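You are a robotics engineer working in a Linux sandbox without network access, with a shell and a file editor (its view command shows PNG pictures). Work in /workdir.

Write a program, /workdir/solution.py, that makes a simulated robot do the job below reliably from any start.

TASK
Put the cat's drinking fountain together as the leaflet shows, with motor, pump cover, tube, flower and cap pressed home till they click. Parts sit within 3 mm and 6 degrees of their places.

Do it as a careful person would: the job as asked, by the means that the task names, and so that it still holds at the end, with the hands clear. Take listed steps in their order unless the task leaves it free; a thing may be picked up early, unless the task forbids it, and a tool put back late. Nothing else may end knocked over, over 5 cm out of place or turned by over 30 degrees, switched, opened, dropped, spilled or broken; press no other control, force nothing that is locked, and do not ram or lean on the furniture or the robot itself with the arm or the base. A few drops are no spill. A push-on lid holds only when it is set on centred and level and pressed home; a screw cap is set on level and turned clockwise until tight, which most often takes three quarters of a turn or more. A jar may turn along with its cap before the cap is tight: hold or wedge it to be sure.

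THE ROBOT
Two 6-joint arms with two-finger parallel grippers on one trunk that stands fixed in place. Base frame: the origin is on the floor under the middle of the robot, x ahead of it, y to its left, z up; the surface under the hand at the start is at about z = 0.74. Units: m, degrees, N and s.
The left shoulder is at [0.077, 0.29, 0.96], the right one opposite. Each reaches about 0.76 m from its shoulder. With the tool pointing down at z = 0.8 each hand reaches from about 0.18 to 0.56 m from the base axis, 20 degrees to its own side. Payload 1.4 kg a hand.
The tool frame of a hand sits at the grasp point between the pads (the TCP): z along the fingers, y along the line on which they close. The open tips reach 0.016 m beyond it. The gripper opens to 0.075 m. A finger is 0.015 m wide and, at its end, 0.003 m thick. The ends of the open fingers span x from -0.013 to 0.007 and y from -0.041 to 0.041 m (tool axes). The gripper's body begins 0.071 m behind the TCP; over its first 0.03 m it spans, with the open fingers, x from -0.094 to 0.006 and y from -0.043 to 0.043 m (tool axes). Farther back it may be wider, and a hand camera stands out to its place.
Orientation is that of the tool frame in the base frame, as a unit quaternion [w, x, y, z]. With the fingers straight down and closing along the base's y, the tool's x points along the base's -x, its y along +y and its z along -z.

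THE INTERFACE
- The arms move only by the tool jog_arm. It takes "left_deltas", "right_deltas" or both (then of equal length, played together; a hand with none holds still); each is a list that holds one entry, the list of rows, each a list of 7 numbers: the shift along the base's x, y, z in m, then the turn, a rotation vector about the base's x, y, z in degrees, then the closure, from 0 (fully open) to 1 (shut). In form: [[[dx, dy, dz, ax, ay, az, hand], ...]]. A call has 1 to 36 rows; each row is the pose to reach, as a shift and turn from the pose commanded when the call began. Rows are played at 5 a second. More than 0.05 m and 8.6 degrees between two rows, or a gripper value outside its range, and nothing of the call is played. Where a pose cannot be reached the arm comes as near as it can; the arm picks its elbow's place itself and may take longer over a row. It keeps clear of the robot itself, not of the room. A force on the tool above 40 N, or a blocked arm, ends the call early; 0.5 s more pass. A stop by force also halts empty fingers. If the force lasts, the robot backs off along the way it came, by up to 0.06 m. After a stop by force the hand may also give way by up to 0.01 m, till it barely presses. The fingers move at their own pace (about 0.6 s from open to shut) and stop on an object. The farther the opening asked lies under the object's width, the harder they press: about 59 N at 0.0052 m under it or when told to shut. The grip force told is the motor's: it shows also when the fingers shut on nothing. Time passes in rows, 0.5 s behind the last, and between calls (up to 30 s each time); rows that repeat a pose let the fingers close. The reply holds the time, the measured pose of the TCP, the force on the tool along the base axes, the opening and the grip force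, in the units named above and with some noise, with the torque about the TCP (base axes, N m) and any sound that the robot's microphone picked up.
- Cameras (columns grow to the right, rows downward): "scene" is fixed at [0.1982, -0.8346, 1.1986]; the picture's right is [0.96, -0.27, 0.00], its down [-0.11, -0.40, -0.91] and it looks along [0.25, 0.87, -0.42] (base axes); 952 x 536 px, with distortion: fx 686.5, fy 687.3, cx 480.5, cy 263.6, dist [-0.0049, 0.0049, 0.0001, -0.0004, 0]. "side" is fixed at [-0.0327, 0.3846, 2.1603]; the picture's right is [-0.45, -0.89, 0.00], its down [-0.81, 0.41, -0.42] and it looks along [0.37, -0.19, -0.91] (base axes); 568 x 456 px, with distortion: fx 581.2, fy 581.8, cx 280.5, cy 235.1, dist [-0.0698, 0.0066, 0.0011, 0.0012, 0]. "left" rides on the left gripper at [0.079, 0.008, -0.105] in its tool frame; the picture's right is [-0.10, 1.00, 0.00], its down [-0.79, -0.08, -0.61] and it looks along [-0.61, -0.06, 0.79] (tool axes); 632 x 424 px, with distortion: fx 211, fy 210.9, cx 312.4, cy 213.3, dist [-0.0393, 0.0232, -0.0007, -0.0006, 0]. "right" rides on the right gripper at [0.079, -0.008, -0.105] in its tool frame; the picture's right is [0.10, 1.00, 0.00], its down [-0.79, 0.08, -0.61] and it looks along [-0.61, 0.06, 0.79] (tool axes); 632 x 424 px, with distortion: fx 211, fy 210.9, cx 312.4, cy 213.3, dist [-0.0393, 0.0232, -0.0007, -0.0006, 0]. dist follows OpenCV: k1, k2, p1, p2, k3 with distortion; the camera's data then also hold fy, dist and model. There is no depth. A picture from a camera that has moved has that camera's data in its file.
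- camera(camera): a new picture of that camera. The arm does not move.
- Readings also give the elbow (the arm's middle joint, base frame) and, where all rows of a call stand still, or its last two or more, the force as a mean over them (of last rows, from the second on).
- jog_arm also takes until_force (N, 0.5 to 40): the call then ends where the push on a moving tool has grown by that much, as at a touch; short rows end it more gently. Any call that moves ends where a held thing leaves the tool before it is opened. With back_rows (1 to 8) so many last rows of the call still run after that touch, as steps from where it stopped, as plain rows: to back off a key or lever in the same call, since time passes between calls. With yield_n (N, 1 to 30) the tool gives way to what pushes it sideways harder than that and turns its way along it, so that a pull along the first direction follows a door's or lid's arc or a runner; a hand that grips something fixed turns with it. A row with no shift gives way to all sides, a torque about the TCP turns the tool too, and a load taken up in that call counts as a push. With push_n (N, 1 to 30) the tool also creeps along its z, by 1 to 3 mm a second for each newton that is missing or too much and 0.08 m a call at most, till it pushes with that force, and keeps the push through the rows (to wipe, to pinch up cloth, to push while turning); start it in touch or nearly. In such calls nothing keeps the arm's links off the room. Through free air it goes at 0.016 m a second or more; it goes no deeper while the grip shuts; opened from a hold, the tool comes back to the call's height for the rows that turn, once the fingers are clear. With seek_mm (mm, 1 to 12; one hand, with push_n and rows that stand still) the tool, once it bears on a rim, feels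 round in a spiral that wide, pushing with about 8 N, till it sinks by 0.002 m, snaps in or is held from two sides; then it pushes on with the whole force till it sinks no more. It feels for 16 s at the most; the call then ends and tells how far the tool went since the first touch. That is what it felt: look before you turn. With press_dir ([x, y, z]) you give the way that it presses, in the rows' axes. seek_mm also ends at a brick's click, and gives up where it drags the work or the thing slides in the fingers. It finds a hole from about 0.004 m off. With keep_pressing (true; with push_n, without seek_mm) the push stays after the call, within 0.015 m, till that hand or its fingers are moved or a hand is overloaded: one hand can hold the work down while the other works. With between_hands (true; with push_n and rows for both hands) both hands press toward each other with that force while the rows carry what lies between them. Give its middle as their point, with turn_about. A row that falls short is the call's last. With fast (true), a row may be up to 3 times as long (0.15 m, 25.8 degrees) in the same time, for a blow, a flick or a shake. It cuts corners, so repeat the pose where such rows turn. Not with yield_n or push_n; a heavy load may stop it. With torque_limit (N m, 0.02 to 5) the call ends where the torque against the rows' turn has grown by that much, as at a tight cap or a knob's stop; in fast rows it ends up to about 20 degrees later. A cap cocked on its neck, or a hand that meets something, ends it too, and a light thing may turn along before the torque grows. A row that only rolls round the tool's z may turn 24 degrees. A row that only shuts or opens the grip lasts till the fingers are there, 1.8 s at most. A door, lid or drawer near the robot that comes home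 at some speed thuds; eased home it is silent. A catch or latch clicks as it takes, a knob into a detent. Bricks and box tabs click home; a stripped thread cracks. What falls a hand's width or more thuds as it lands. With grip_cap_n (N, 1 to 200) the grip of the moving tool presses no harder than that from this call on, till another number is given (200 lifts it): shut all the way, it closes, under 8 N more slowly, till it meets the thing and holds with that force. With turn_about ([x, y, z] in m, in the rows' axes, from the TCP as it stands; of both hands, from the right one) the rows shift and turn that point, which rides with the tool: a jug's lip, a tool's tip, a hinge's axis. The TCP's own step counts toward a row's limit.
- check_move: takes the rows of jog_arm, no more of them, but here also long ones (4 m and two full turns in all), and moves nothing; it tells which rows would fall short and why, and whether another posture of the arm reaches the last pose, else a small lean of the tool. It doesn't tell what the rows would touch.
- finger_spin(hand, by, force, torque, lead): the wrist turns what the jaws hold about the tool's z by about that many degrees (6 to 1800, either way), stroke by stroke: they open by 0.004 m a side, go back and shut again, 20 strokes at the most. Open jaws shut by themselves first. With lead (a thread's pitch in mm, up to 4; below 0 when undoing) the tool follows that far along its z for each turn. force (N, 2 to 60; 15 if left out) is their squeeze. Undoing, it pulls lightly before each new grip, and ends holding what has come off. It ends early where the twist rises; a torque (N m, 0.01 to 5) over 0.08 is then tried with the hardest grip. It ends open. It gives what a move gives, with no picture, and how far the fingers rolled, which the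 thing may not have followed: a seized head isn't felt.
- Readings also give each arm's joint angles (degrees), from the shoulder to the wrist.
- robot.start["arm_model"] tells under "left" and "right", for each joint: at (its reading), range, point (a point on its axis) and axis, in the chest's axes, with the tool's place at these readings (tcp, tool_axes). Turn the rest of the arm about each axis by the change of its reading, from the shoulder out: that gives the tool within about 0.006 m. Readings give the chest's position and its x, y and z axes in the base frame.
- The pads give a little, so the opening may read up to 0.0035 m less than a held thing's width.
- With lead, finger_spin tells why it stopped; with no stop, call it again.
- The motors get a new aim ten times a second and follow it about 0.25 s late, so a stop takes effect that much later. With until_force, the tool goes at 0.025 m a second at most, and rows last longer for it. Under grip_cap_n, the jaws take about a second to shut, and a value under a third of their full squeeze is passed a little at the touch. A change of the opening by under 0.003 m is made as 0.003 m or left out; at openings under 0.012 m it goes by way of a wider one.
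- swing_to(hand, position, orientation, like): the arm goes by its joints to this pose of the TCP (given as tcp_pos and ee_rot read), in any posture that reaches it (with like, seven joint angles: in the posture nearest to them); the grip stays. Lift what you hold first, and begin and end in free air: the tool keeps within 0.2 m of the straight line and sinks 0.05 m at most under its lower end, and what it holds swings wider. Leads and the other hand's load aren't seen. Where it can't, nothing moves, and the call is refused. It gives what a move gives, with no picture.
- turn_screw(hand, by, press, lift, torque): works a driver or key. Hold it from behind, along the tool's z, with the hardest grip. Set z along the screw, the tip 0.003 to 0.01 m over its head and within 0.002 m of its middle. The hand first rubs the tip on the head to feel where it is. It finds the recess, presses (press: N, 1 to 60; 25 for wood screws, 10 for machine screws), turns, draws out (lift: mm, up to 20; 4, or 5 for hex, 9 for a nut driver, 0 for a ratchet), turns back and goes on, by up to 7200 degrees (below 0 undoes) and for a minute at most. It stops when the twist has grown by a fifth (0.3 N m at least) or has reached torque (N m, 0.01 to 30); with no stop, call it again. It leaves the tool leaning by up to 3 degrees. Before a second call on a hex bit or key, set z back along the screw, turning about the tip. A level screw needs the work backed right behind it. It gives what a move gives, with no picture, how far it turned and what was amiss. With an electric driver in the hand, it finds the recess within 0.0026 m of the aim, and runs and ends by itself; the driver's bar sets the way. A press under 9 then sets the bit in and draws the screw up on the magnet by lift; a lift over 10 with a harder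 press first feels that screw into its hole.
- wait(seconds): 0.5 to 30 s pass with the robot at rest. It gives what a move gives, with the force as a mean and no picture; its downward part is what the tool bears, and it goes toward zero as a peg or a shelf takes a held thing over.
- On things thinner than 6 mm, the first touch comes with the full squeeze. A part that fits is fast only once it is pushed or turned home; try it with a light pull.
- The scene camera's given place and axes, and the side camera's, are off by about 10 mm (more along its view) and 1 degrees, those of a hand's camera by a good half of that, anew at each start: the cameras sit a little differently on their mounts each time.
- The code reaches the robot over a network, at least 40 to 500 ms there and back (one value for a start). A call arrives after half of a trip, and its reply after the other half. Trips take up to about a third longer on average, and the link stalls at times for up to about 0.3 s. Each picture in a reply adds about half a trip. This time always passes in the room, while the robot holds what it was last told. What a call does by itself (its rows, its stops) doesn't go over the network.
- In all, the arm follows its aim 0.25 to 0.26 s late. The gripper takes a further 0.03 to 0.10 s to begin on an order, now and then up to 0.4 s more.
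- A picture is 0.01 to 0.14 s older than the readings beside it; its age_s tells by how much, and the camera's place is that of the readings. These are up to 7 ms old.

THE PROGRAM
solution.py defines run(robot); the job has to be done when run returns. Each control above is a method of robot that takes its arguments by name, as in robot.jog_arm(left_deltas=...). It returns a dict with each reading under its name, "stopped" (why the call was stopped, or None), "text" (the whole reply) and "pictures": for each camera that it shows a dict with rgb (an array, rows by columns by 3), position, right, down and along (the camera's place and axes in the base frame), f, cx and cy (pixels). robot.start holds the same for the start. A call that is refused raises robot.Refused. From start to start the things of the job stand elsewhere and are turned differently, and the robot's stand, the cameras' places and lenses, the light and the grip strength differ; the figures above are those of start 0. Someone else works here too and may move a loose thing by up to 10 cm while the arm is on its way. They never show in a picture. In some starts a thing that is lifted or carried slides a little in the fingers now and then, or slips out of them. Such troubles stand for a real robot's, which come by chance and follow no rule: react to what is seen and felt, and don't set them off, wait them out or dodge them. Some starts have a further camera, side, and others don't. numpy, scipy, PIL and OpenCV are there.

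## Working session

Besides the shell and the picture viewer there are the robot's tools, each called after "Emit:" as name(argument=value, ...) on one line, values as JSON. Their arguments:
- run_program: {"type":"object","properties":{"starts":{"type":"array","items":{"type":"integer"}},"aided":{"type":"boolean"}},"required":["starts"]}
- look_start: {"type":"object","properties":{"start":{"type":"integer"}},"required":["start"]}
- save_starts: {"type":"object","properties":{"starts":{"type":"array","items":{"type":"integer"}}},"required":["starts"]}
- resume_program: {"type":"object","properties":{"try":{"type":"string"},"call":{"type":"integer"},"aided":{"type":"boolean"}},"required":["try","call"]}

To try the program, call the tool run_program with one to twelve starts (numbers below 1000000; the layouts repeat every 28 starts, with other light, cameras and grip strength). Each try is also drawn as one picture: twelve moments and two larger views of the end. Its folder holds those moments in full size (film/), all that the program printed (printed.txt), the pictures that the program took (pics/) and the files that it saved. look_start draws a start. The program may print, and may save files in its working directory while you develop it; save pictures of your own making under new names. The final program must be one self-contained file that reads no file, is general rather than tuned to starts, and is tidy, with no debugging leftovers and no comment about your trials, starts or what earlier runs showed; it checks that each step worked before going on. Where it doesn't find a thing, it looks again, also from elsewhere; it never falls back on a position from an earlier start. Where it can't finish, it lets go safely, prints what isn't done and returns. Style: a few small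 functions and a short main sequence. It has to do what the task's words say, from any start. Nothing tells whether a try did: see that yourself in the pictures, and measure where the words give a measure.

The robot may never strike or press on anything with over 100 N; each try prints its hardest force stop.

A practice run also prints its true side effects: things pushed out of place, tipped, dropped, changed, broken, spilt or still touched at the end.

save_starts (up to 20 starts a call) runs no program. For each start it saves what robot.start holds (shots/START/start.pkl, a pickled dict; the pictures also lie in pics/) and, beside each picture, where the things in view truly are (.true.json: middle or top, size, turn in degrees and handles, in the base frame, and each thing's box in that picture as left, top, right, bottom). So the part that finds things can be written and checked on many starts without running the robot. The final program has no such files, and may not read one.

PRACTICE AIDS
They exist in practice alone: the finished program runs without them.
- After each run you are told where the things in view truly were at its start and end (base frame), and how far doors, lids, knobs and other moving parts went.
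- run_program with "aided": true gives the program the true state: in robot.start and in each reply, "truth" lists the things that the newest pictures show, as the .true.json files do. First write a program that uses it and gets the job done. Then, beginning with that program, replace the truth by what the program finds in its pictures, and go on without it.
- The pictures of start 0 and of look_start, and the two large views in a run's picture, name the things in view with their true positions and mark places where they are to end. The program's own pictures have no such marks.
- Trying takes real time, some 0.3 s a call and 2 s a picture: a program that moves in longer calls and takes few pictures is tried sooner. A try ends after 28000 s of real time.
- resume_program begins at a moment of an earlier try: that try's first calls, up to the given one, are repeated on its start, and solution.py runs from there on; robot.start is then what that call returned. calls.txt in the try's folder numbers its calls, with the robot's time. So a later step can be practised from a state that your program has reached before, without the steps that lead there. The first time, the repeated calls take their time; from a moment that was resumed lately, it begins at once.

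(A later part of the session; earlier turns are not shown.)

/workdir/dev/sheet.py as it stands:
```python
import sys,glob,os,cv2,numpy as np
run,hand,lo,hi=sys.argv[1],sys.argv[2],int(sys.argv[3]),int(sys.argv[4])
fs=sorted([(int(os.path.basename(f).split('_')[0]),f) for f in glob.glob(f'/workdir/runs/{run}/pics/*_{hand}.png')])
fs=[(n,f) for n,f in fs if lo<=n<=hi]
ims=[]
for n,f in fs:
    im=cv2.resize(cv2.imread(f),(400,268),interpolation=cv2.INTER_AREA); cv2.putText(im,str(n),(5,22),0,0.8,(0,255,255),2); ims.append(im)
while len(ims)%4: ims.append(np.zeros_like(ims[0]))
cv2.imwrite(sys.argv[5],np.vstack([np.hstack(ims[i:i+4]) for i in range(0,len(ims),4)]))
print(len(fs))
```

View /workdir/v/a.png

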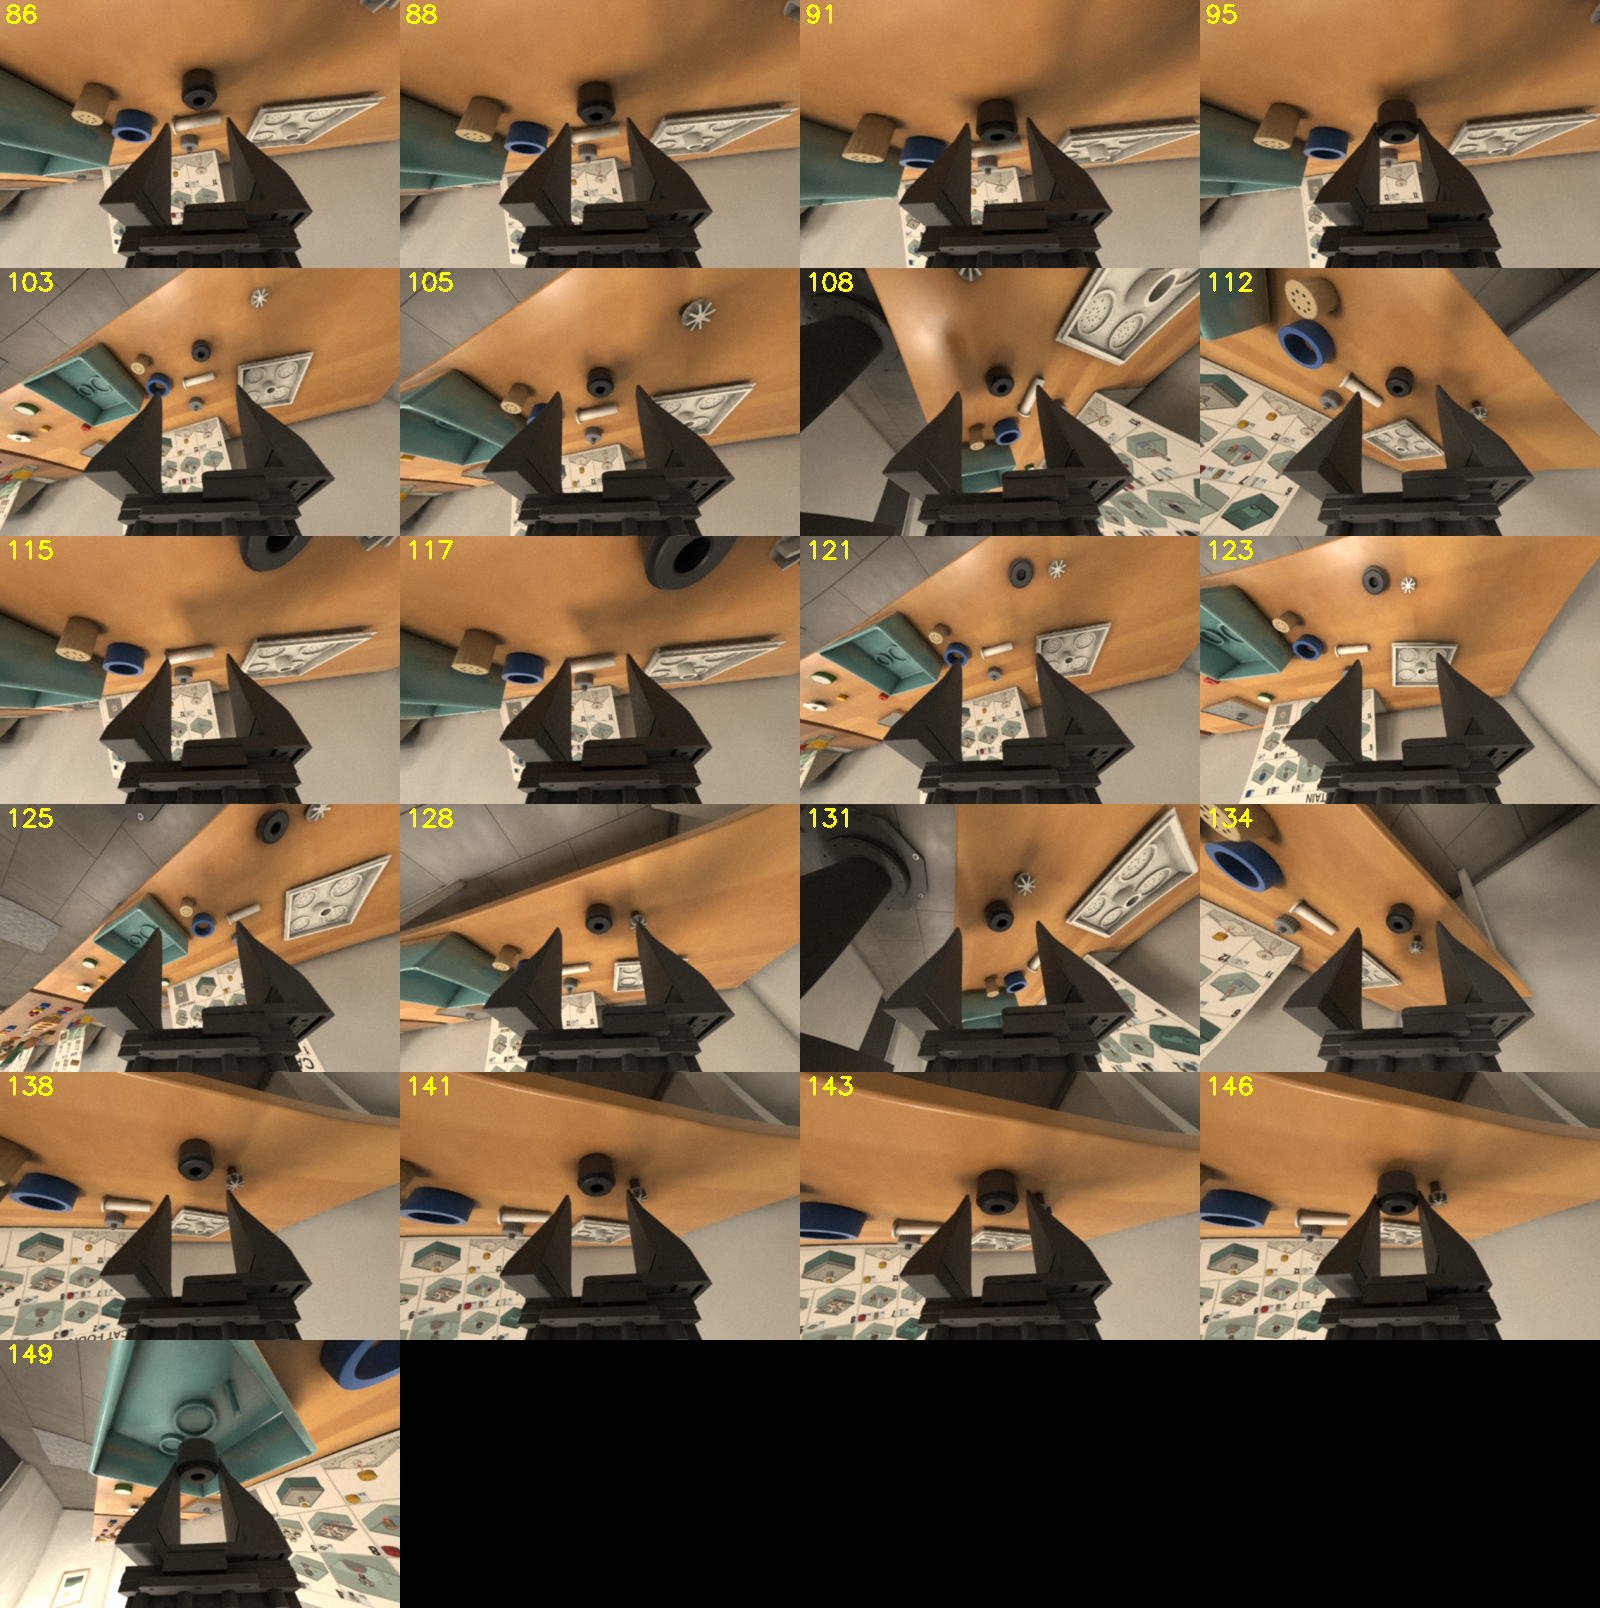

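```bash
cd /workdir; python dev/sheet.py 049_start305 left 83 172 v/a.png
```

```text
24
```

View /workdir/v/a.png

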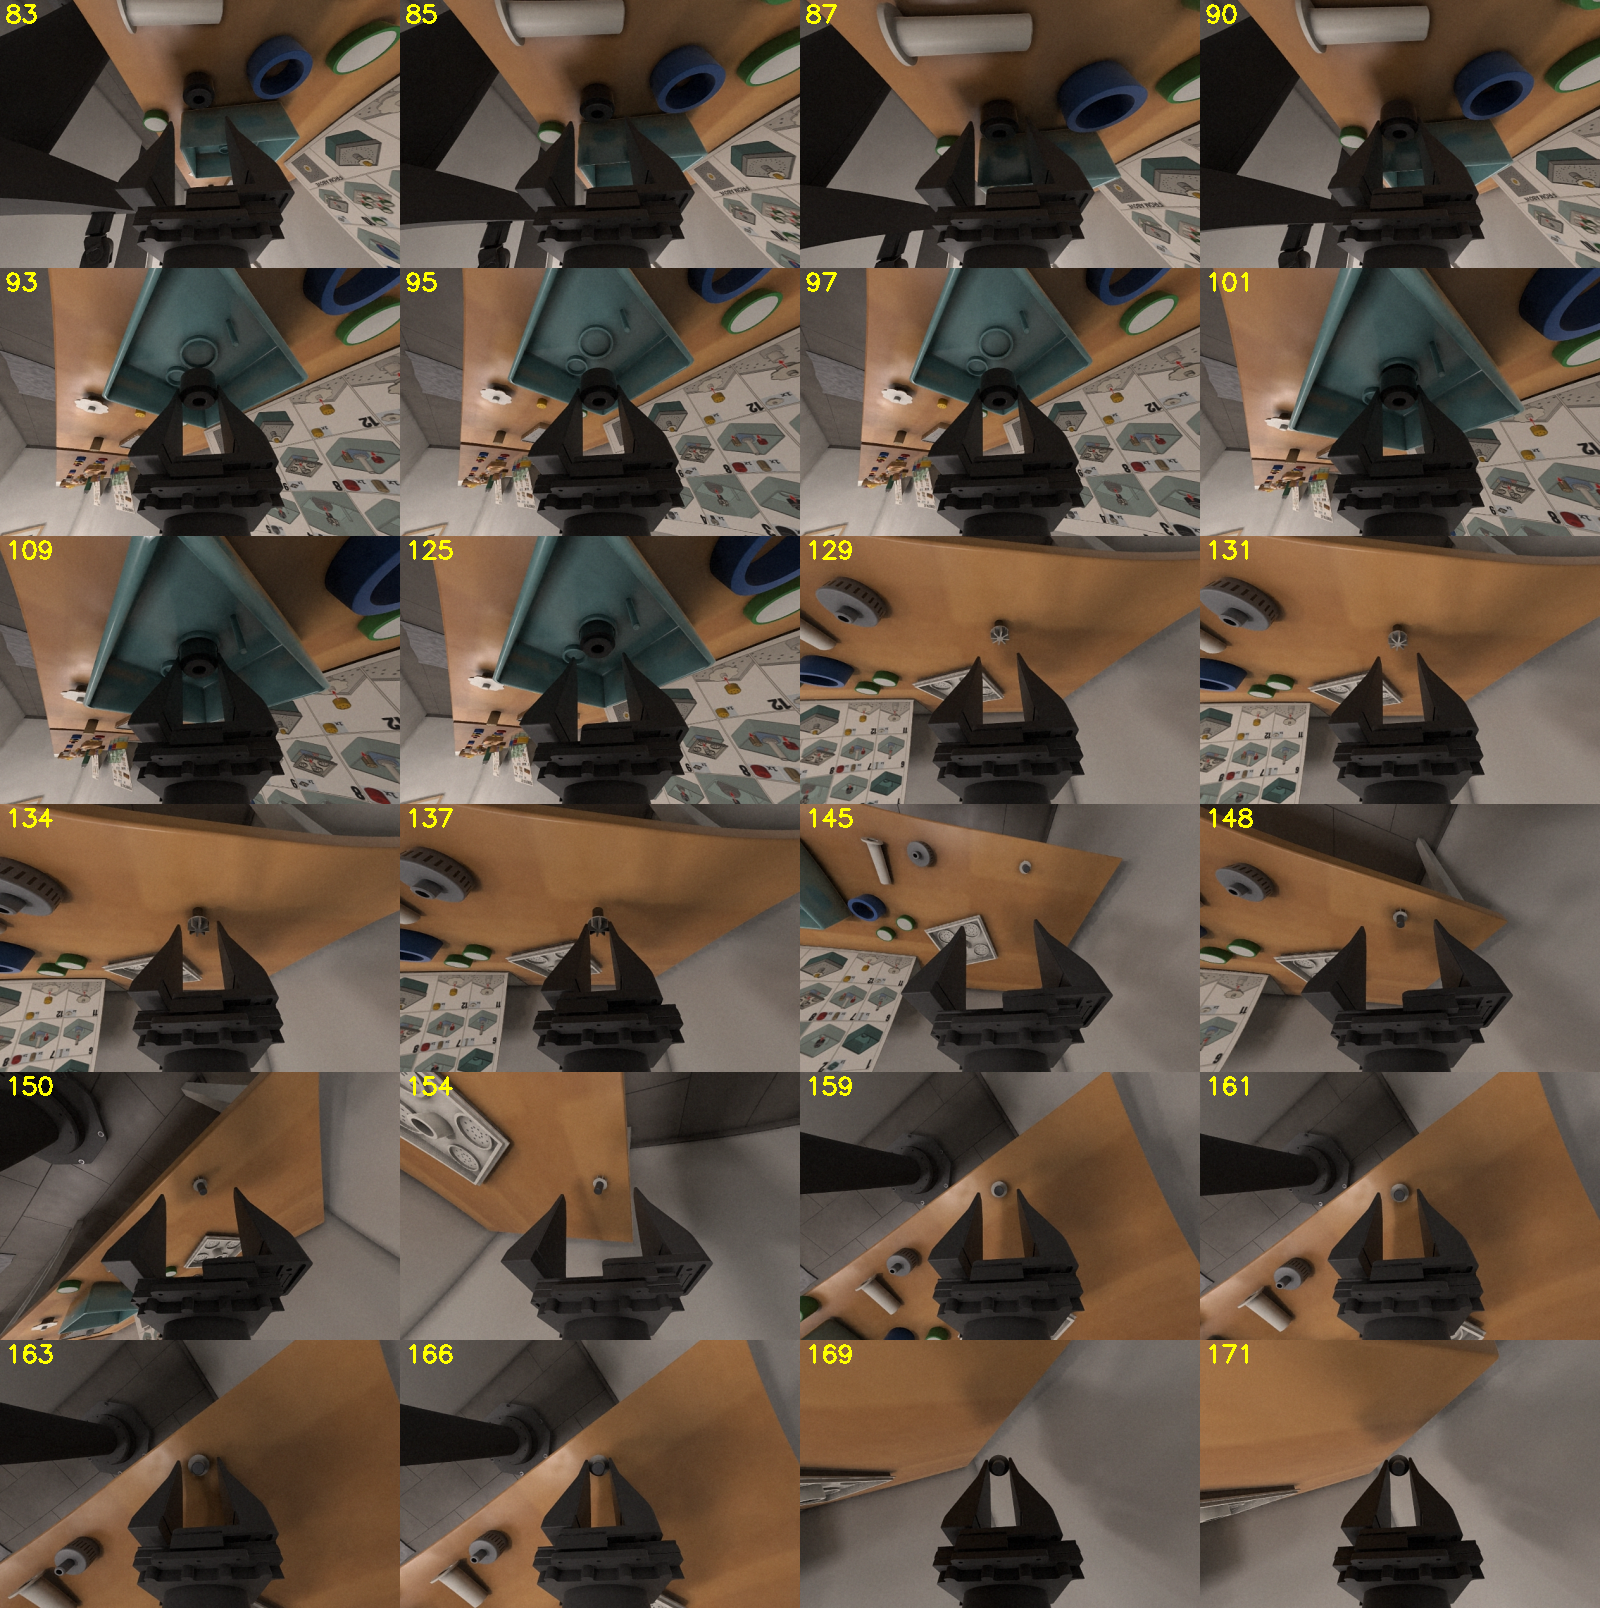

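```bash
cd /workdir; python dev/sheet.py 049_start305 left 173 290 v/a.png
```

```text
36
```

View /workdir/v/a.png

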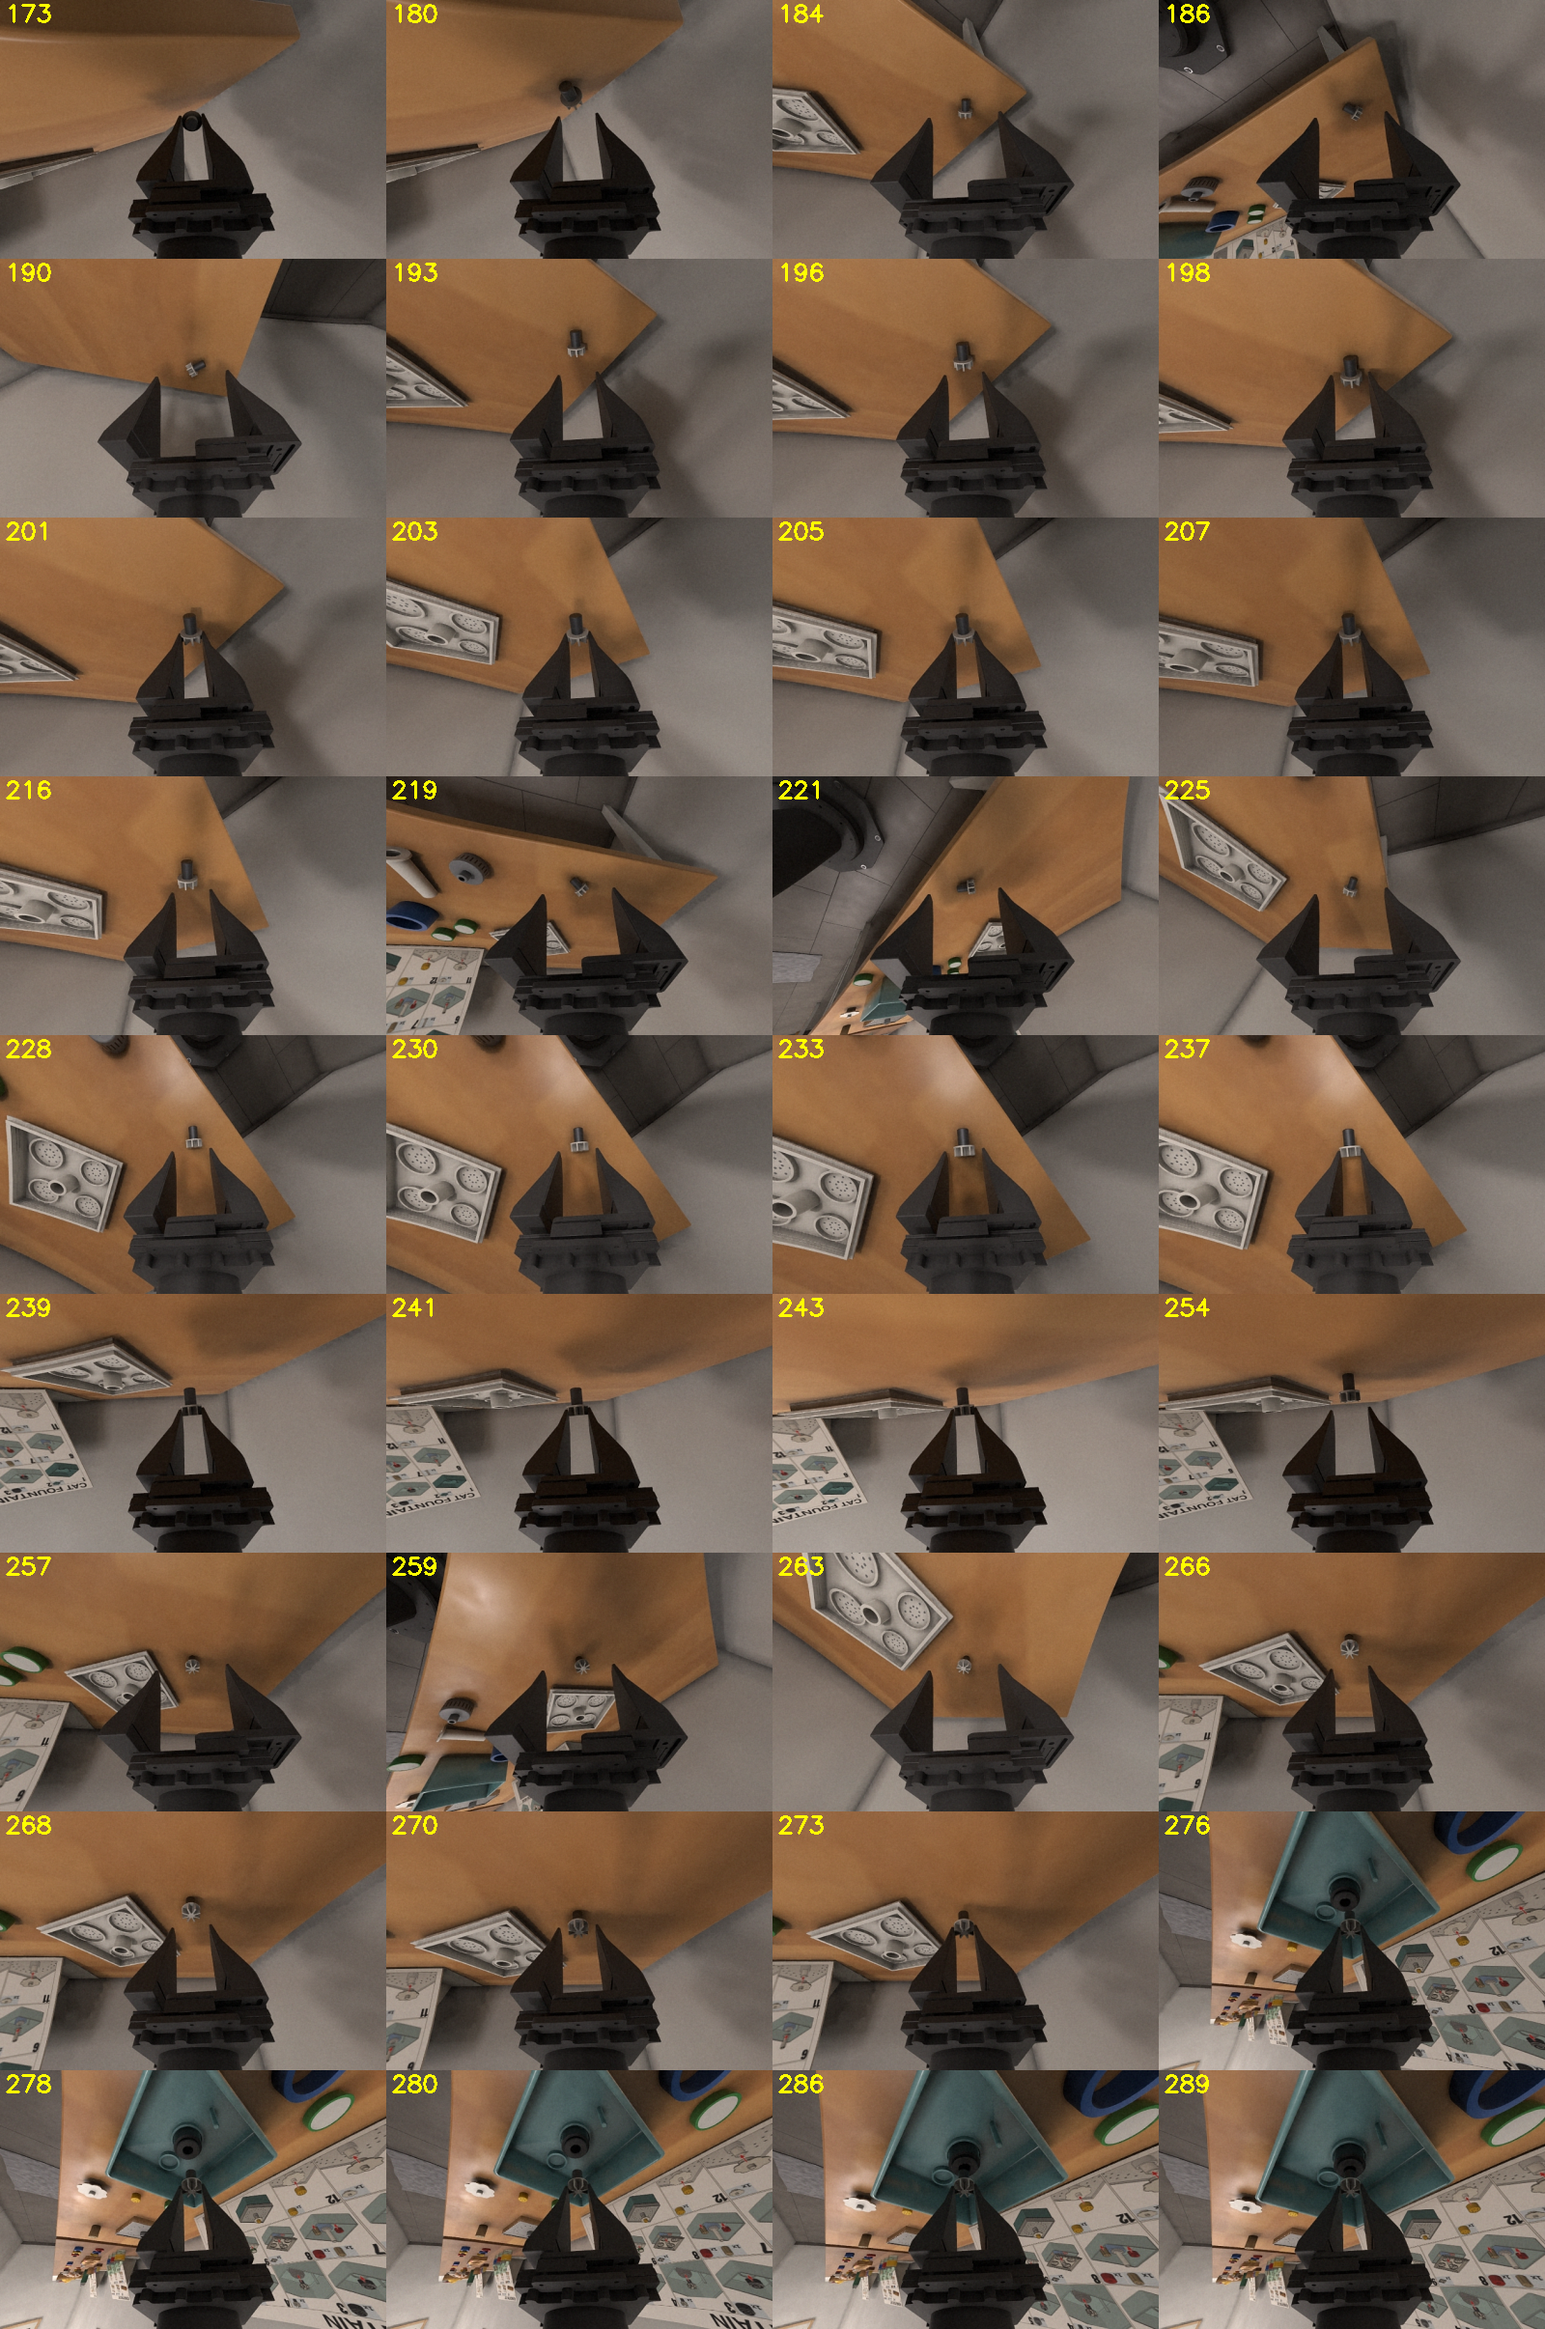

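```bash
cd /workdir; for s in 302 322 319; do echo $s; ls runs/049_start$s/pics | grep png | sort -n | tr '\n' ' ' | sed 's/.png//g; s/_left/L/g; s/_right/R/g'; echo; done
```

```text
302
000L 000R 000_scene 000_side 004L 006L 009L 011L 014L 016L 020R 023R 025R 028R 030R 033R 037R 039R 042R 045R 048R 050R 052R 058R 064L 066L 068L 077L 083R 085R 087R 090R 093R 096R 098R 100R 107R 110R 115R 125R 136R 142L 144L 146L 149L 152L 155L 157L 166L 169L 172L 175L 177L 180L 182L 184L 191L 194L 196L 206L 218L 221L 223L 226L 230L 232L 234L 240L 253L 256L 260L 262L 264L 266L 269L 273L 275L 277L 286L 290L 292L 294L 297L 299L 301L 303L 305L 312L 320L 323L 326L 328L 332L 346L 351R 353R 355R 359R 362R 365R 367R 370R 373R 379R 382R 394R 409R 414R 416R 419R 422R 425R 427R 429R 437R 442L 444L 446L 448L 451L 454L 456L 462L 464L 467L 476L 479L 483L 485L 487L 490L 494R 495R 497L 498R 500L 501R 503L 504R 520L 521R 524L 530L 532L 534L 537L 539L 541L 546L 548L 554L 560L 563L 568R 570R 572R 575R 578R 581R 584R 589R 597R 600R 603R 605R 609R 612R 615R 617R 619R 629R 634L 636L 638L 641L 644L 647L 653L 655L 658L 660L 666L 668L 675L 678L 683R 686R 689R 692R 694R 697R 700R 707R 710R 713R 715R 718R 721R 726L 727L 729R 730L 732R 733L 739R 740L 743R 744L 747R 748L 759R 760L 763R 770R 772R 775R 778R 780R 782R 784R 788R 791R 797R 799R 803R 808R 811R 817R 826R 829R 833L 835L 838L 854L 859R 862R 864R 867R 869R 871R 873R 876R 883R 887R 892R 895R 903R 906R 912L 914L 916L 919L 923L 940L 
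322
000L 000R 000_scene 000_side 004L 006L 009L 012L 014L 017L 021R 024R 027R 029R 032R 034R 041L 043L 047L 051L 054L 056L 058L 067L 073R 075R 077R 081R 084R 086R 088R 096R 101L 104L 106L 114L 119R 121R 123R 127R 130R 134R 140R 142R 146R 154R 165R 172L 174L 176L 179L 181L 185L 187L 190L 201L 204L 207L 210L 212L 215L 217L 219L 226L 229L 237L 247L 250L 252L 256L 259L 261L 263L 268L 275L 279L 283L 297L 300L 304L 306L 308L 310L 313L 316L 318L 321L 328L 331L 333L 337L 339L 342L 344L 346L 349L 359L 362L 364L 367L 370L 372L 376L 379L 383L 389L 393L 395L 400L 403L 405L 411L 414L 417L 424L 427L 431L 433L 437L 451L 456R 458R 460R 463R 465R 467R 473R 478R 482R 493R 511R 516L 518L 522L 525L 528L 530L 536L 542L 548L 550L 557L 560L 564L 567L 571L 574L 578R 579R 581L 582R 586L 587R 592L 593R 598L 599R 615L 616R 619L 624R 626R 628R 632R 635R 637R 640R 646R 652R 655R 658R 664R 667R 672L 674L 677L 679L 682L 684L 687L 689L 692L 700L 703L 707R 709R 712R 715R 717R 720R 726R 732R 738R 741R 744R 746R 749R 752R 754R 756R 758R 765R 772L 775L 777L 780L 783L 785L 788L 793L 801L 804L 809R 811R 814R 817R 821L 822L 825R 826L 831R 832L 834R 835L 841R 842L 844R 845L 847R 848L 861R 862L 865R 871R 873R 875R 878R 880R 882R 884R 886R 893R 897R 899R 905R 910R 913R 921R 924R 929L 931L 933L 948L 951L 953L 957L 960L 962L 965L 968L 972L 976L 981L 984L 988L 991L 996L 1001L 1005L 1008L 1014L 1017L 1022L 1027L 1032L 1034L 1038L 1043L 1050L 1052L 1056L 1058L 1063L 1067L 1074L 1077L 1080L 1082L 1084L 1097L 
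319
000L 000R 000_scene 000_side 004L 006L 009L 011L 014L 016L 020R 023R 025R 028R 030R 033R 037R 041R 043R 047R 049R 052R 054R 062R 066R 069R 072R 080R 086L 088L 091L 095L 103L 105L 108L 112L 115L 117L 121L 123L 125L 128L 131L 134L 138L 141L 143L 146L 149L 152L 158L 161L 169L 182L 186L 188L 190L 193L 196L 202L 205L 214L 217L 220L 222L 224L 228L 230L 235L 239L 248L 260L 263L 265L 267L 270L 273L 275L 279L 291L 295L 298L 300L 303L 307L 309L 312L 314L 316L 318L 329L 334R 337R 339R 343R 345R 347R 349R 354R 362R 365R 369R 371R 375R 390R 394R 396R 398R 401R 403R 406R 411R 413R 416R 426R 441R 446R 449R 452R 455R 457R 459R 463R 469R 473R 476R 482R 488R 493R 498R 505R 508R 513L 515L 518L 521L 525R 526R 530L 531R 534L 535R 537L 538R 555L 556R 567L 568R 571L 576R 578R 580R 583R 585R 588R 593R 600R 604R 609R 612R 618R 624R 631R 635R 637R 643R 648R 651R 657R 661R 666R 673R 676R 683R 686R 694R 698R 711R 713R 715R 719R 722R 724R 729R 732R 734R 737R 739R 747R 750R 752R 756R 759R 761R 764R 769R 773R 781R 784R 787R 789R 794R 798R 800R 803R 807R 810R 818R 821R 824R 826R 828R 831R 834R 838R 841R 848R 851R 855R 857R 859R 862R 864R 867R 870R 873R 883R 886R 889R 891R 893R 917R 921R 923R 925R 928R 930R 933R 936R 943R 946R 948R 952R 955R 959L 960L 962R 963L 966R 967L 973R 974L 980R 981L 987R 988L 1001R 1002L 1005R 1010R 1012R 1014R 1017R 1019R 1021R 1025R 1027R 1030R 1032R 1038R 1040R 1042R 1045R 1055R 1058R 1061R 1063R 1065R 1079R 1082R 1084R 1089R 1092R 1094R 1096R 1102R 1104R 1110R 1113R 1116R 1118R 1122R 1139R 
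```

```bash
cd /workdir; cat > dev/sheet2.py <<'EOF'
import sys,glob,cv2,numpy as np
ims=[]
for a in sys.argv[1:]:
    s,n=a.split(':'); f=glob.glob(f'/workdir/runs/049_start{s}/pics/{int(n):03d}_*.png')[0]
    im=cv2.imread(f)[20:320,116:516].copy(); cv2.putText(im,a,(5,22),0,0.7,(0,255,255),2); ims.append(im)
while len(ims)%4: ims.append(np.zeros_like(ims[0]))
cv2.imwrite('/workdir/v/a.png',np.vstack([np.hstack(ims[i:i+4]) for i in range(0,len(ims),4)]))
EOF
python dev/sheet2.py 302:218 302:253 302:286 302:346 322:201 322:247 322:297 322:328 322:359 322:451 322:511 322:557 319:917 319:952 319:955 319:1005
```

```text
(no output)
```

View /workdir/v/a.png

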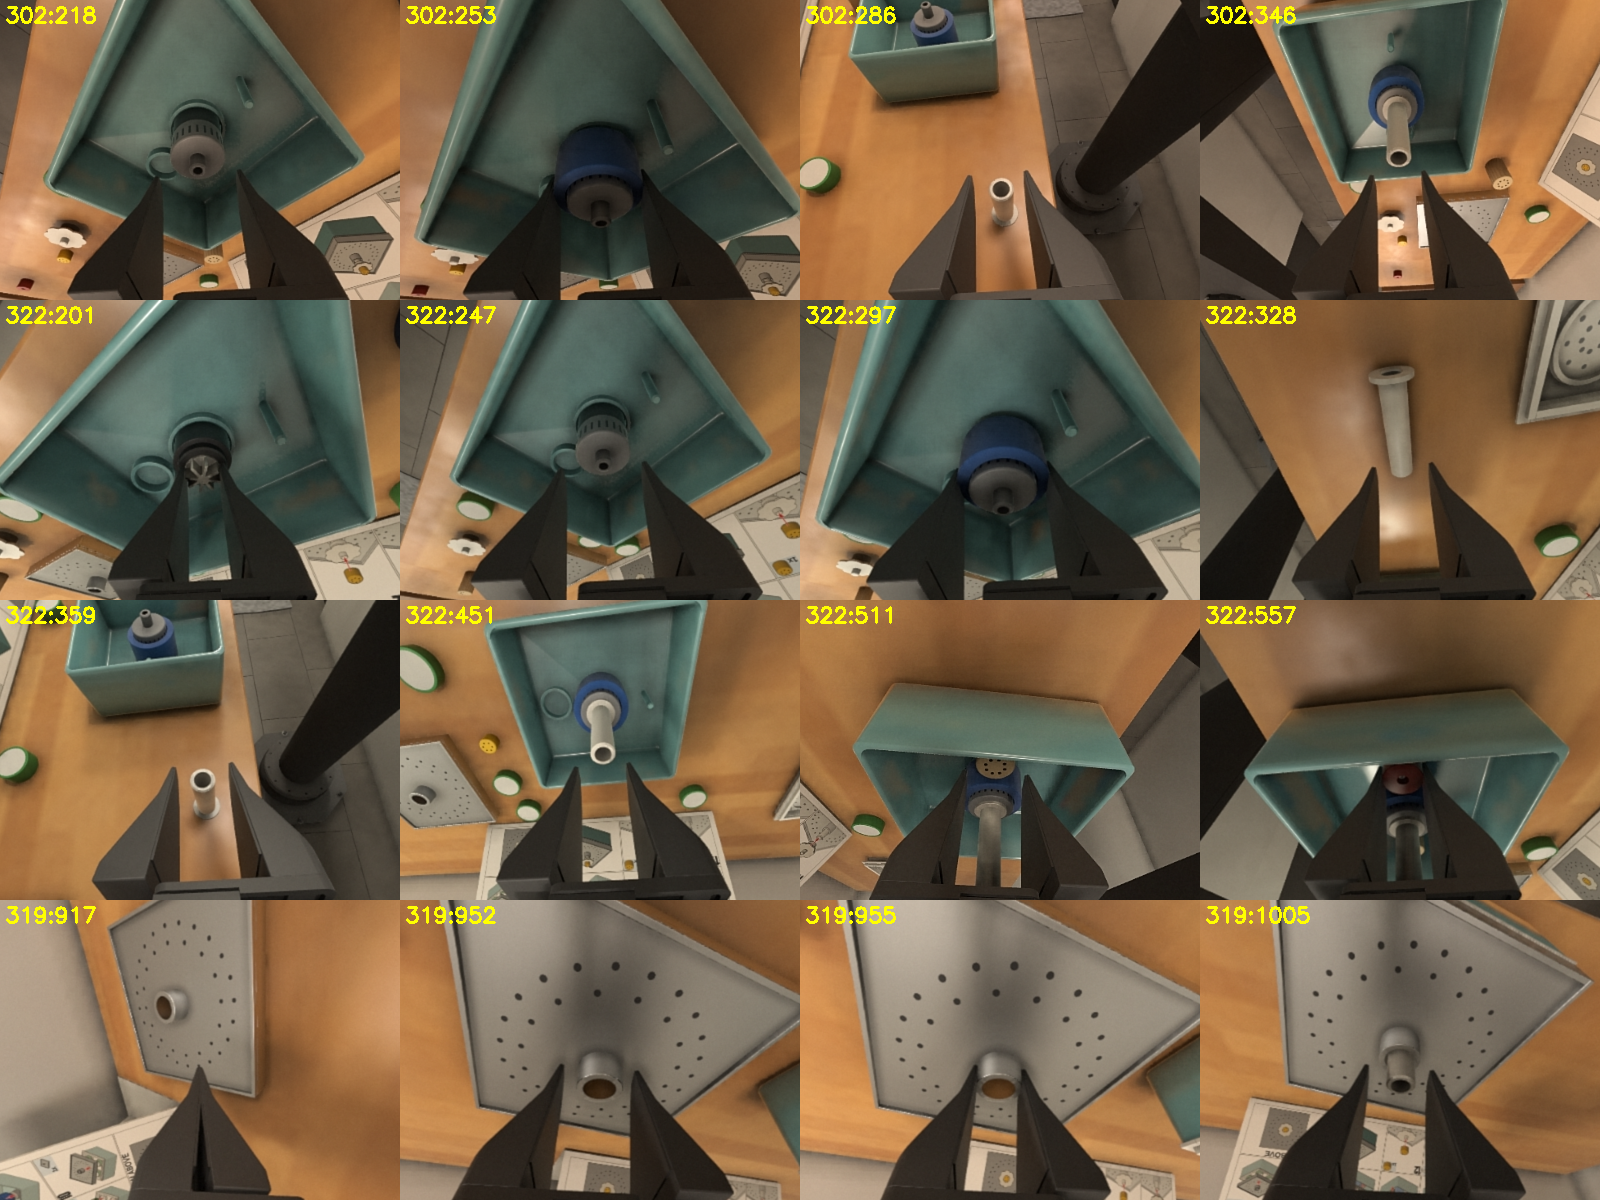

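```bash
cd /workdir; python dev/sheet2.py 319:600 319:604 319:609 319:612 319:618 319:624 319:631 319:643 319:657 319:666 319:676 319:686 319:698 319:711 319:729 319:747 319:769 319:781 319:818 319:848; cp v/a.png v/b.png
python - <<'EOF'
import glob,cv2,numpy as np
rows=[]
ims=[]
for d in sorted(glob.glob('/workdir/runs/049_start*')):
    fs=sorted(glob.glob(d+'/film/*.png'))
    a,b=cv2.imread(fs[0]),cv2.imread(fs[-1])
    p=np.hstack([cv2.resize(a,(400,225),interpolation=cv2.INTER_AREA),cv2.resize(b,(400,225),interpolation=cv2.INTER_AREA)])
    cv2.putText(p,d[-3:],(5,22),0,0.7,(0,255,255),2); ims.append(p)
cv2.imwrite('/workdir/v/a.png',np.vstack([np.hstack(ims[i:i+2]) for i in range(0,12,2)]))
EOF
cmp solution.py runs/049_start327/solution.py && echo "solution.py is the tested file"
```

```text
solution.py is the tested file
```

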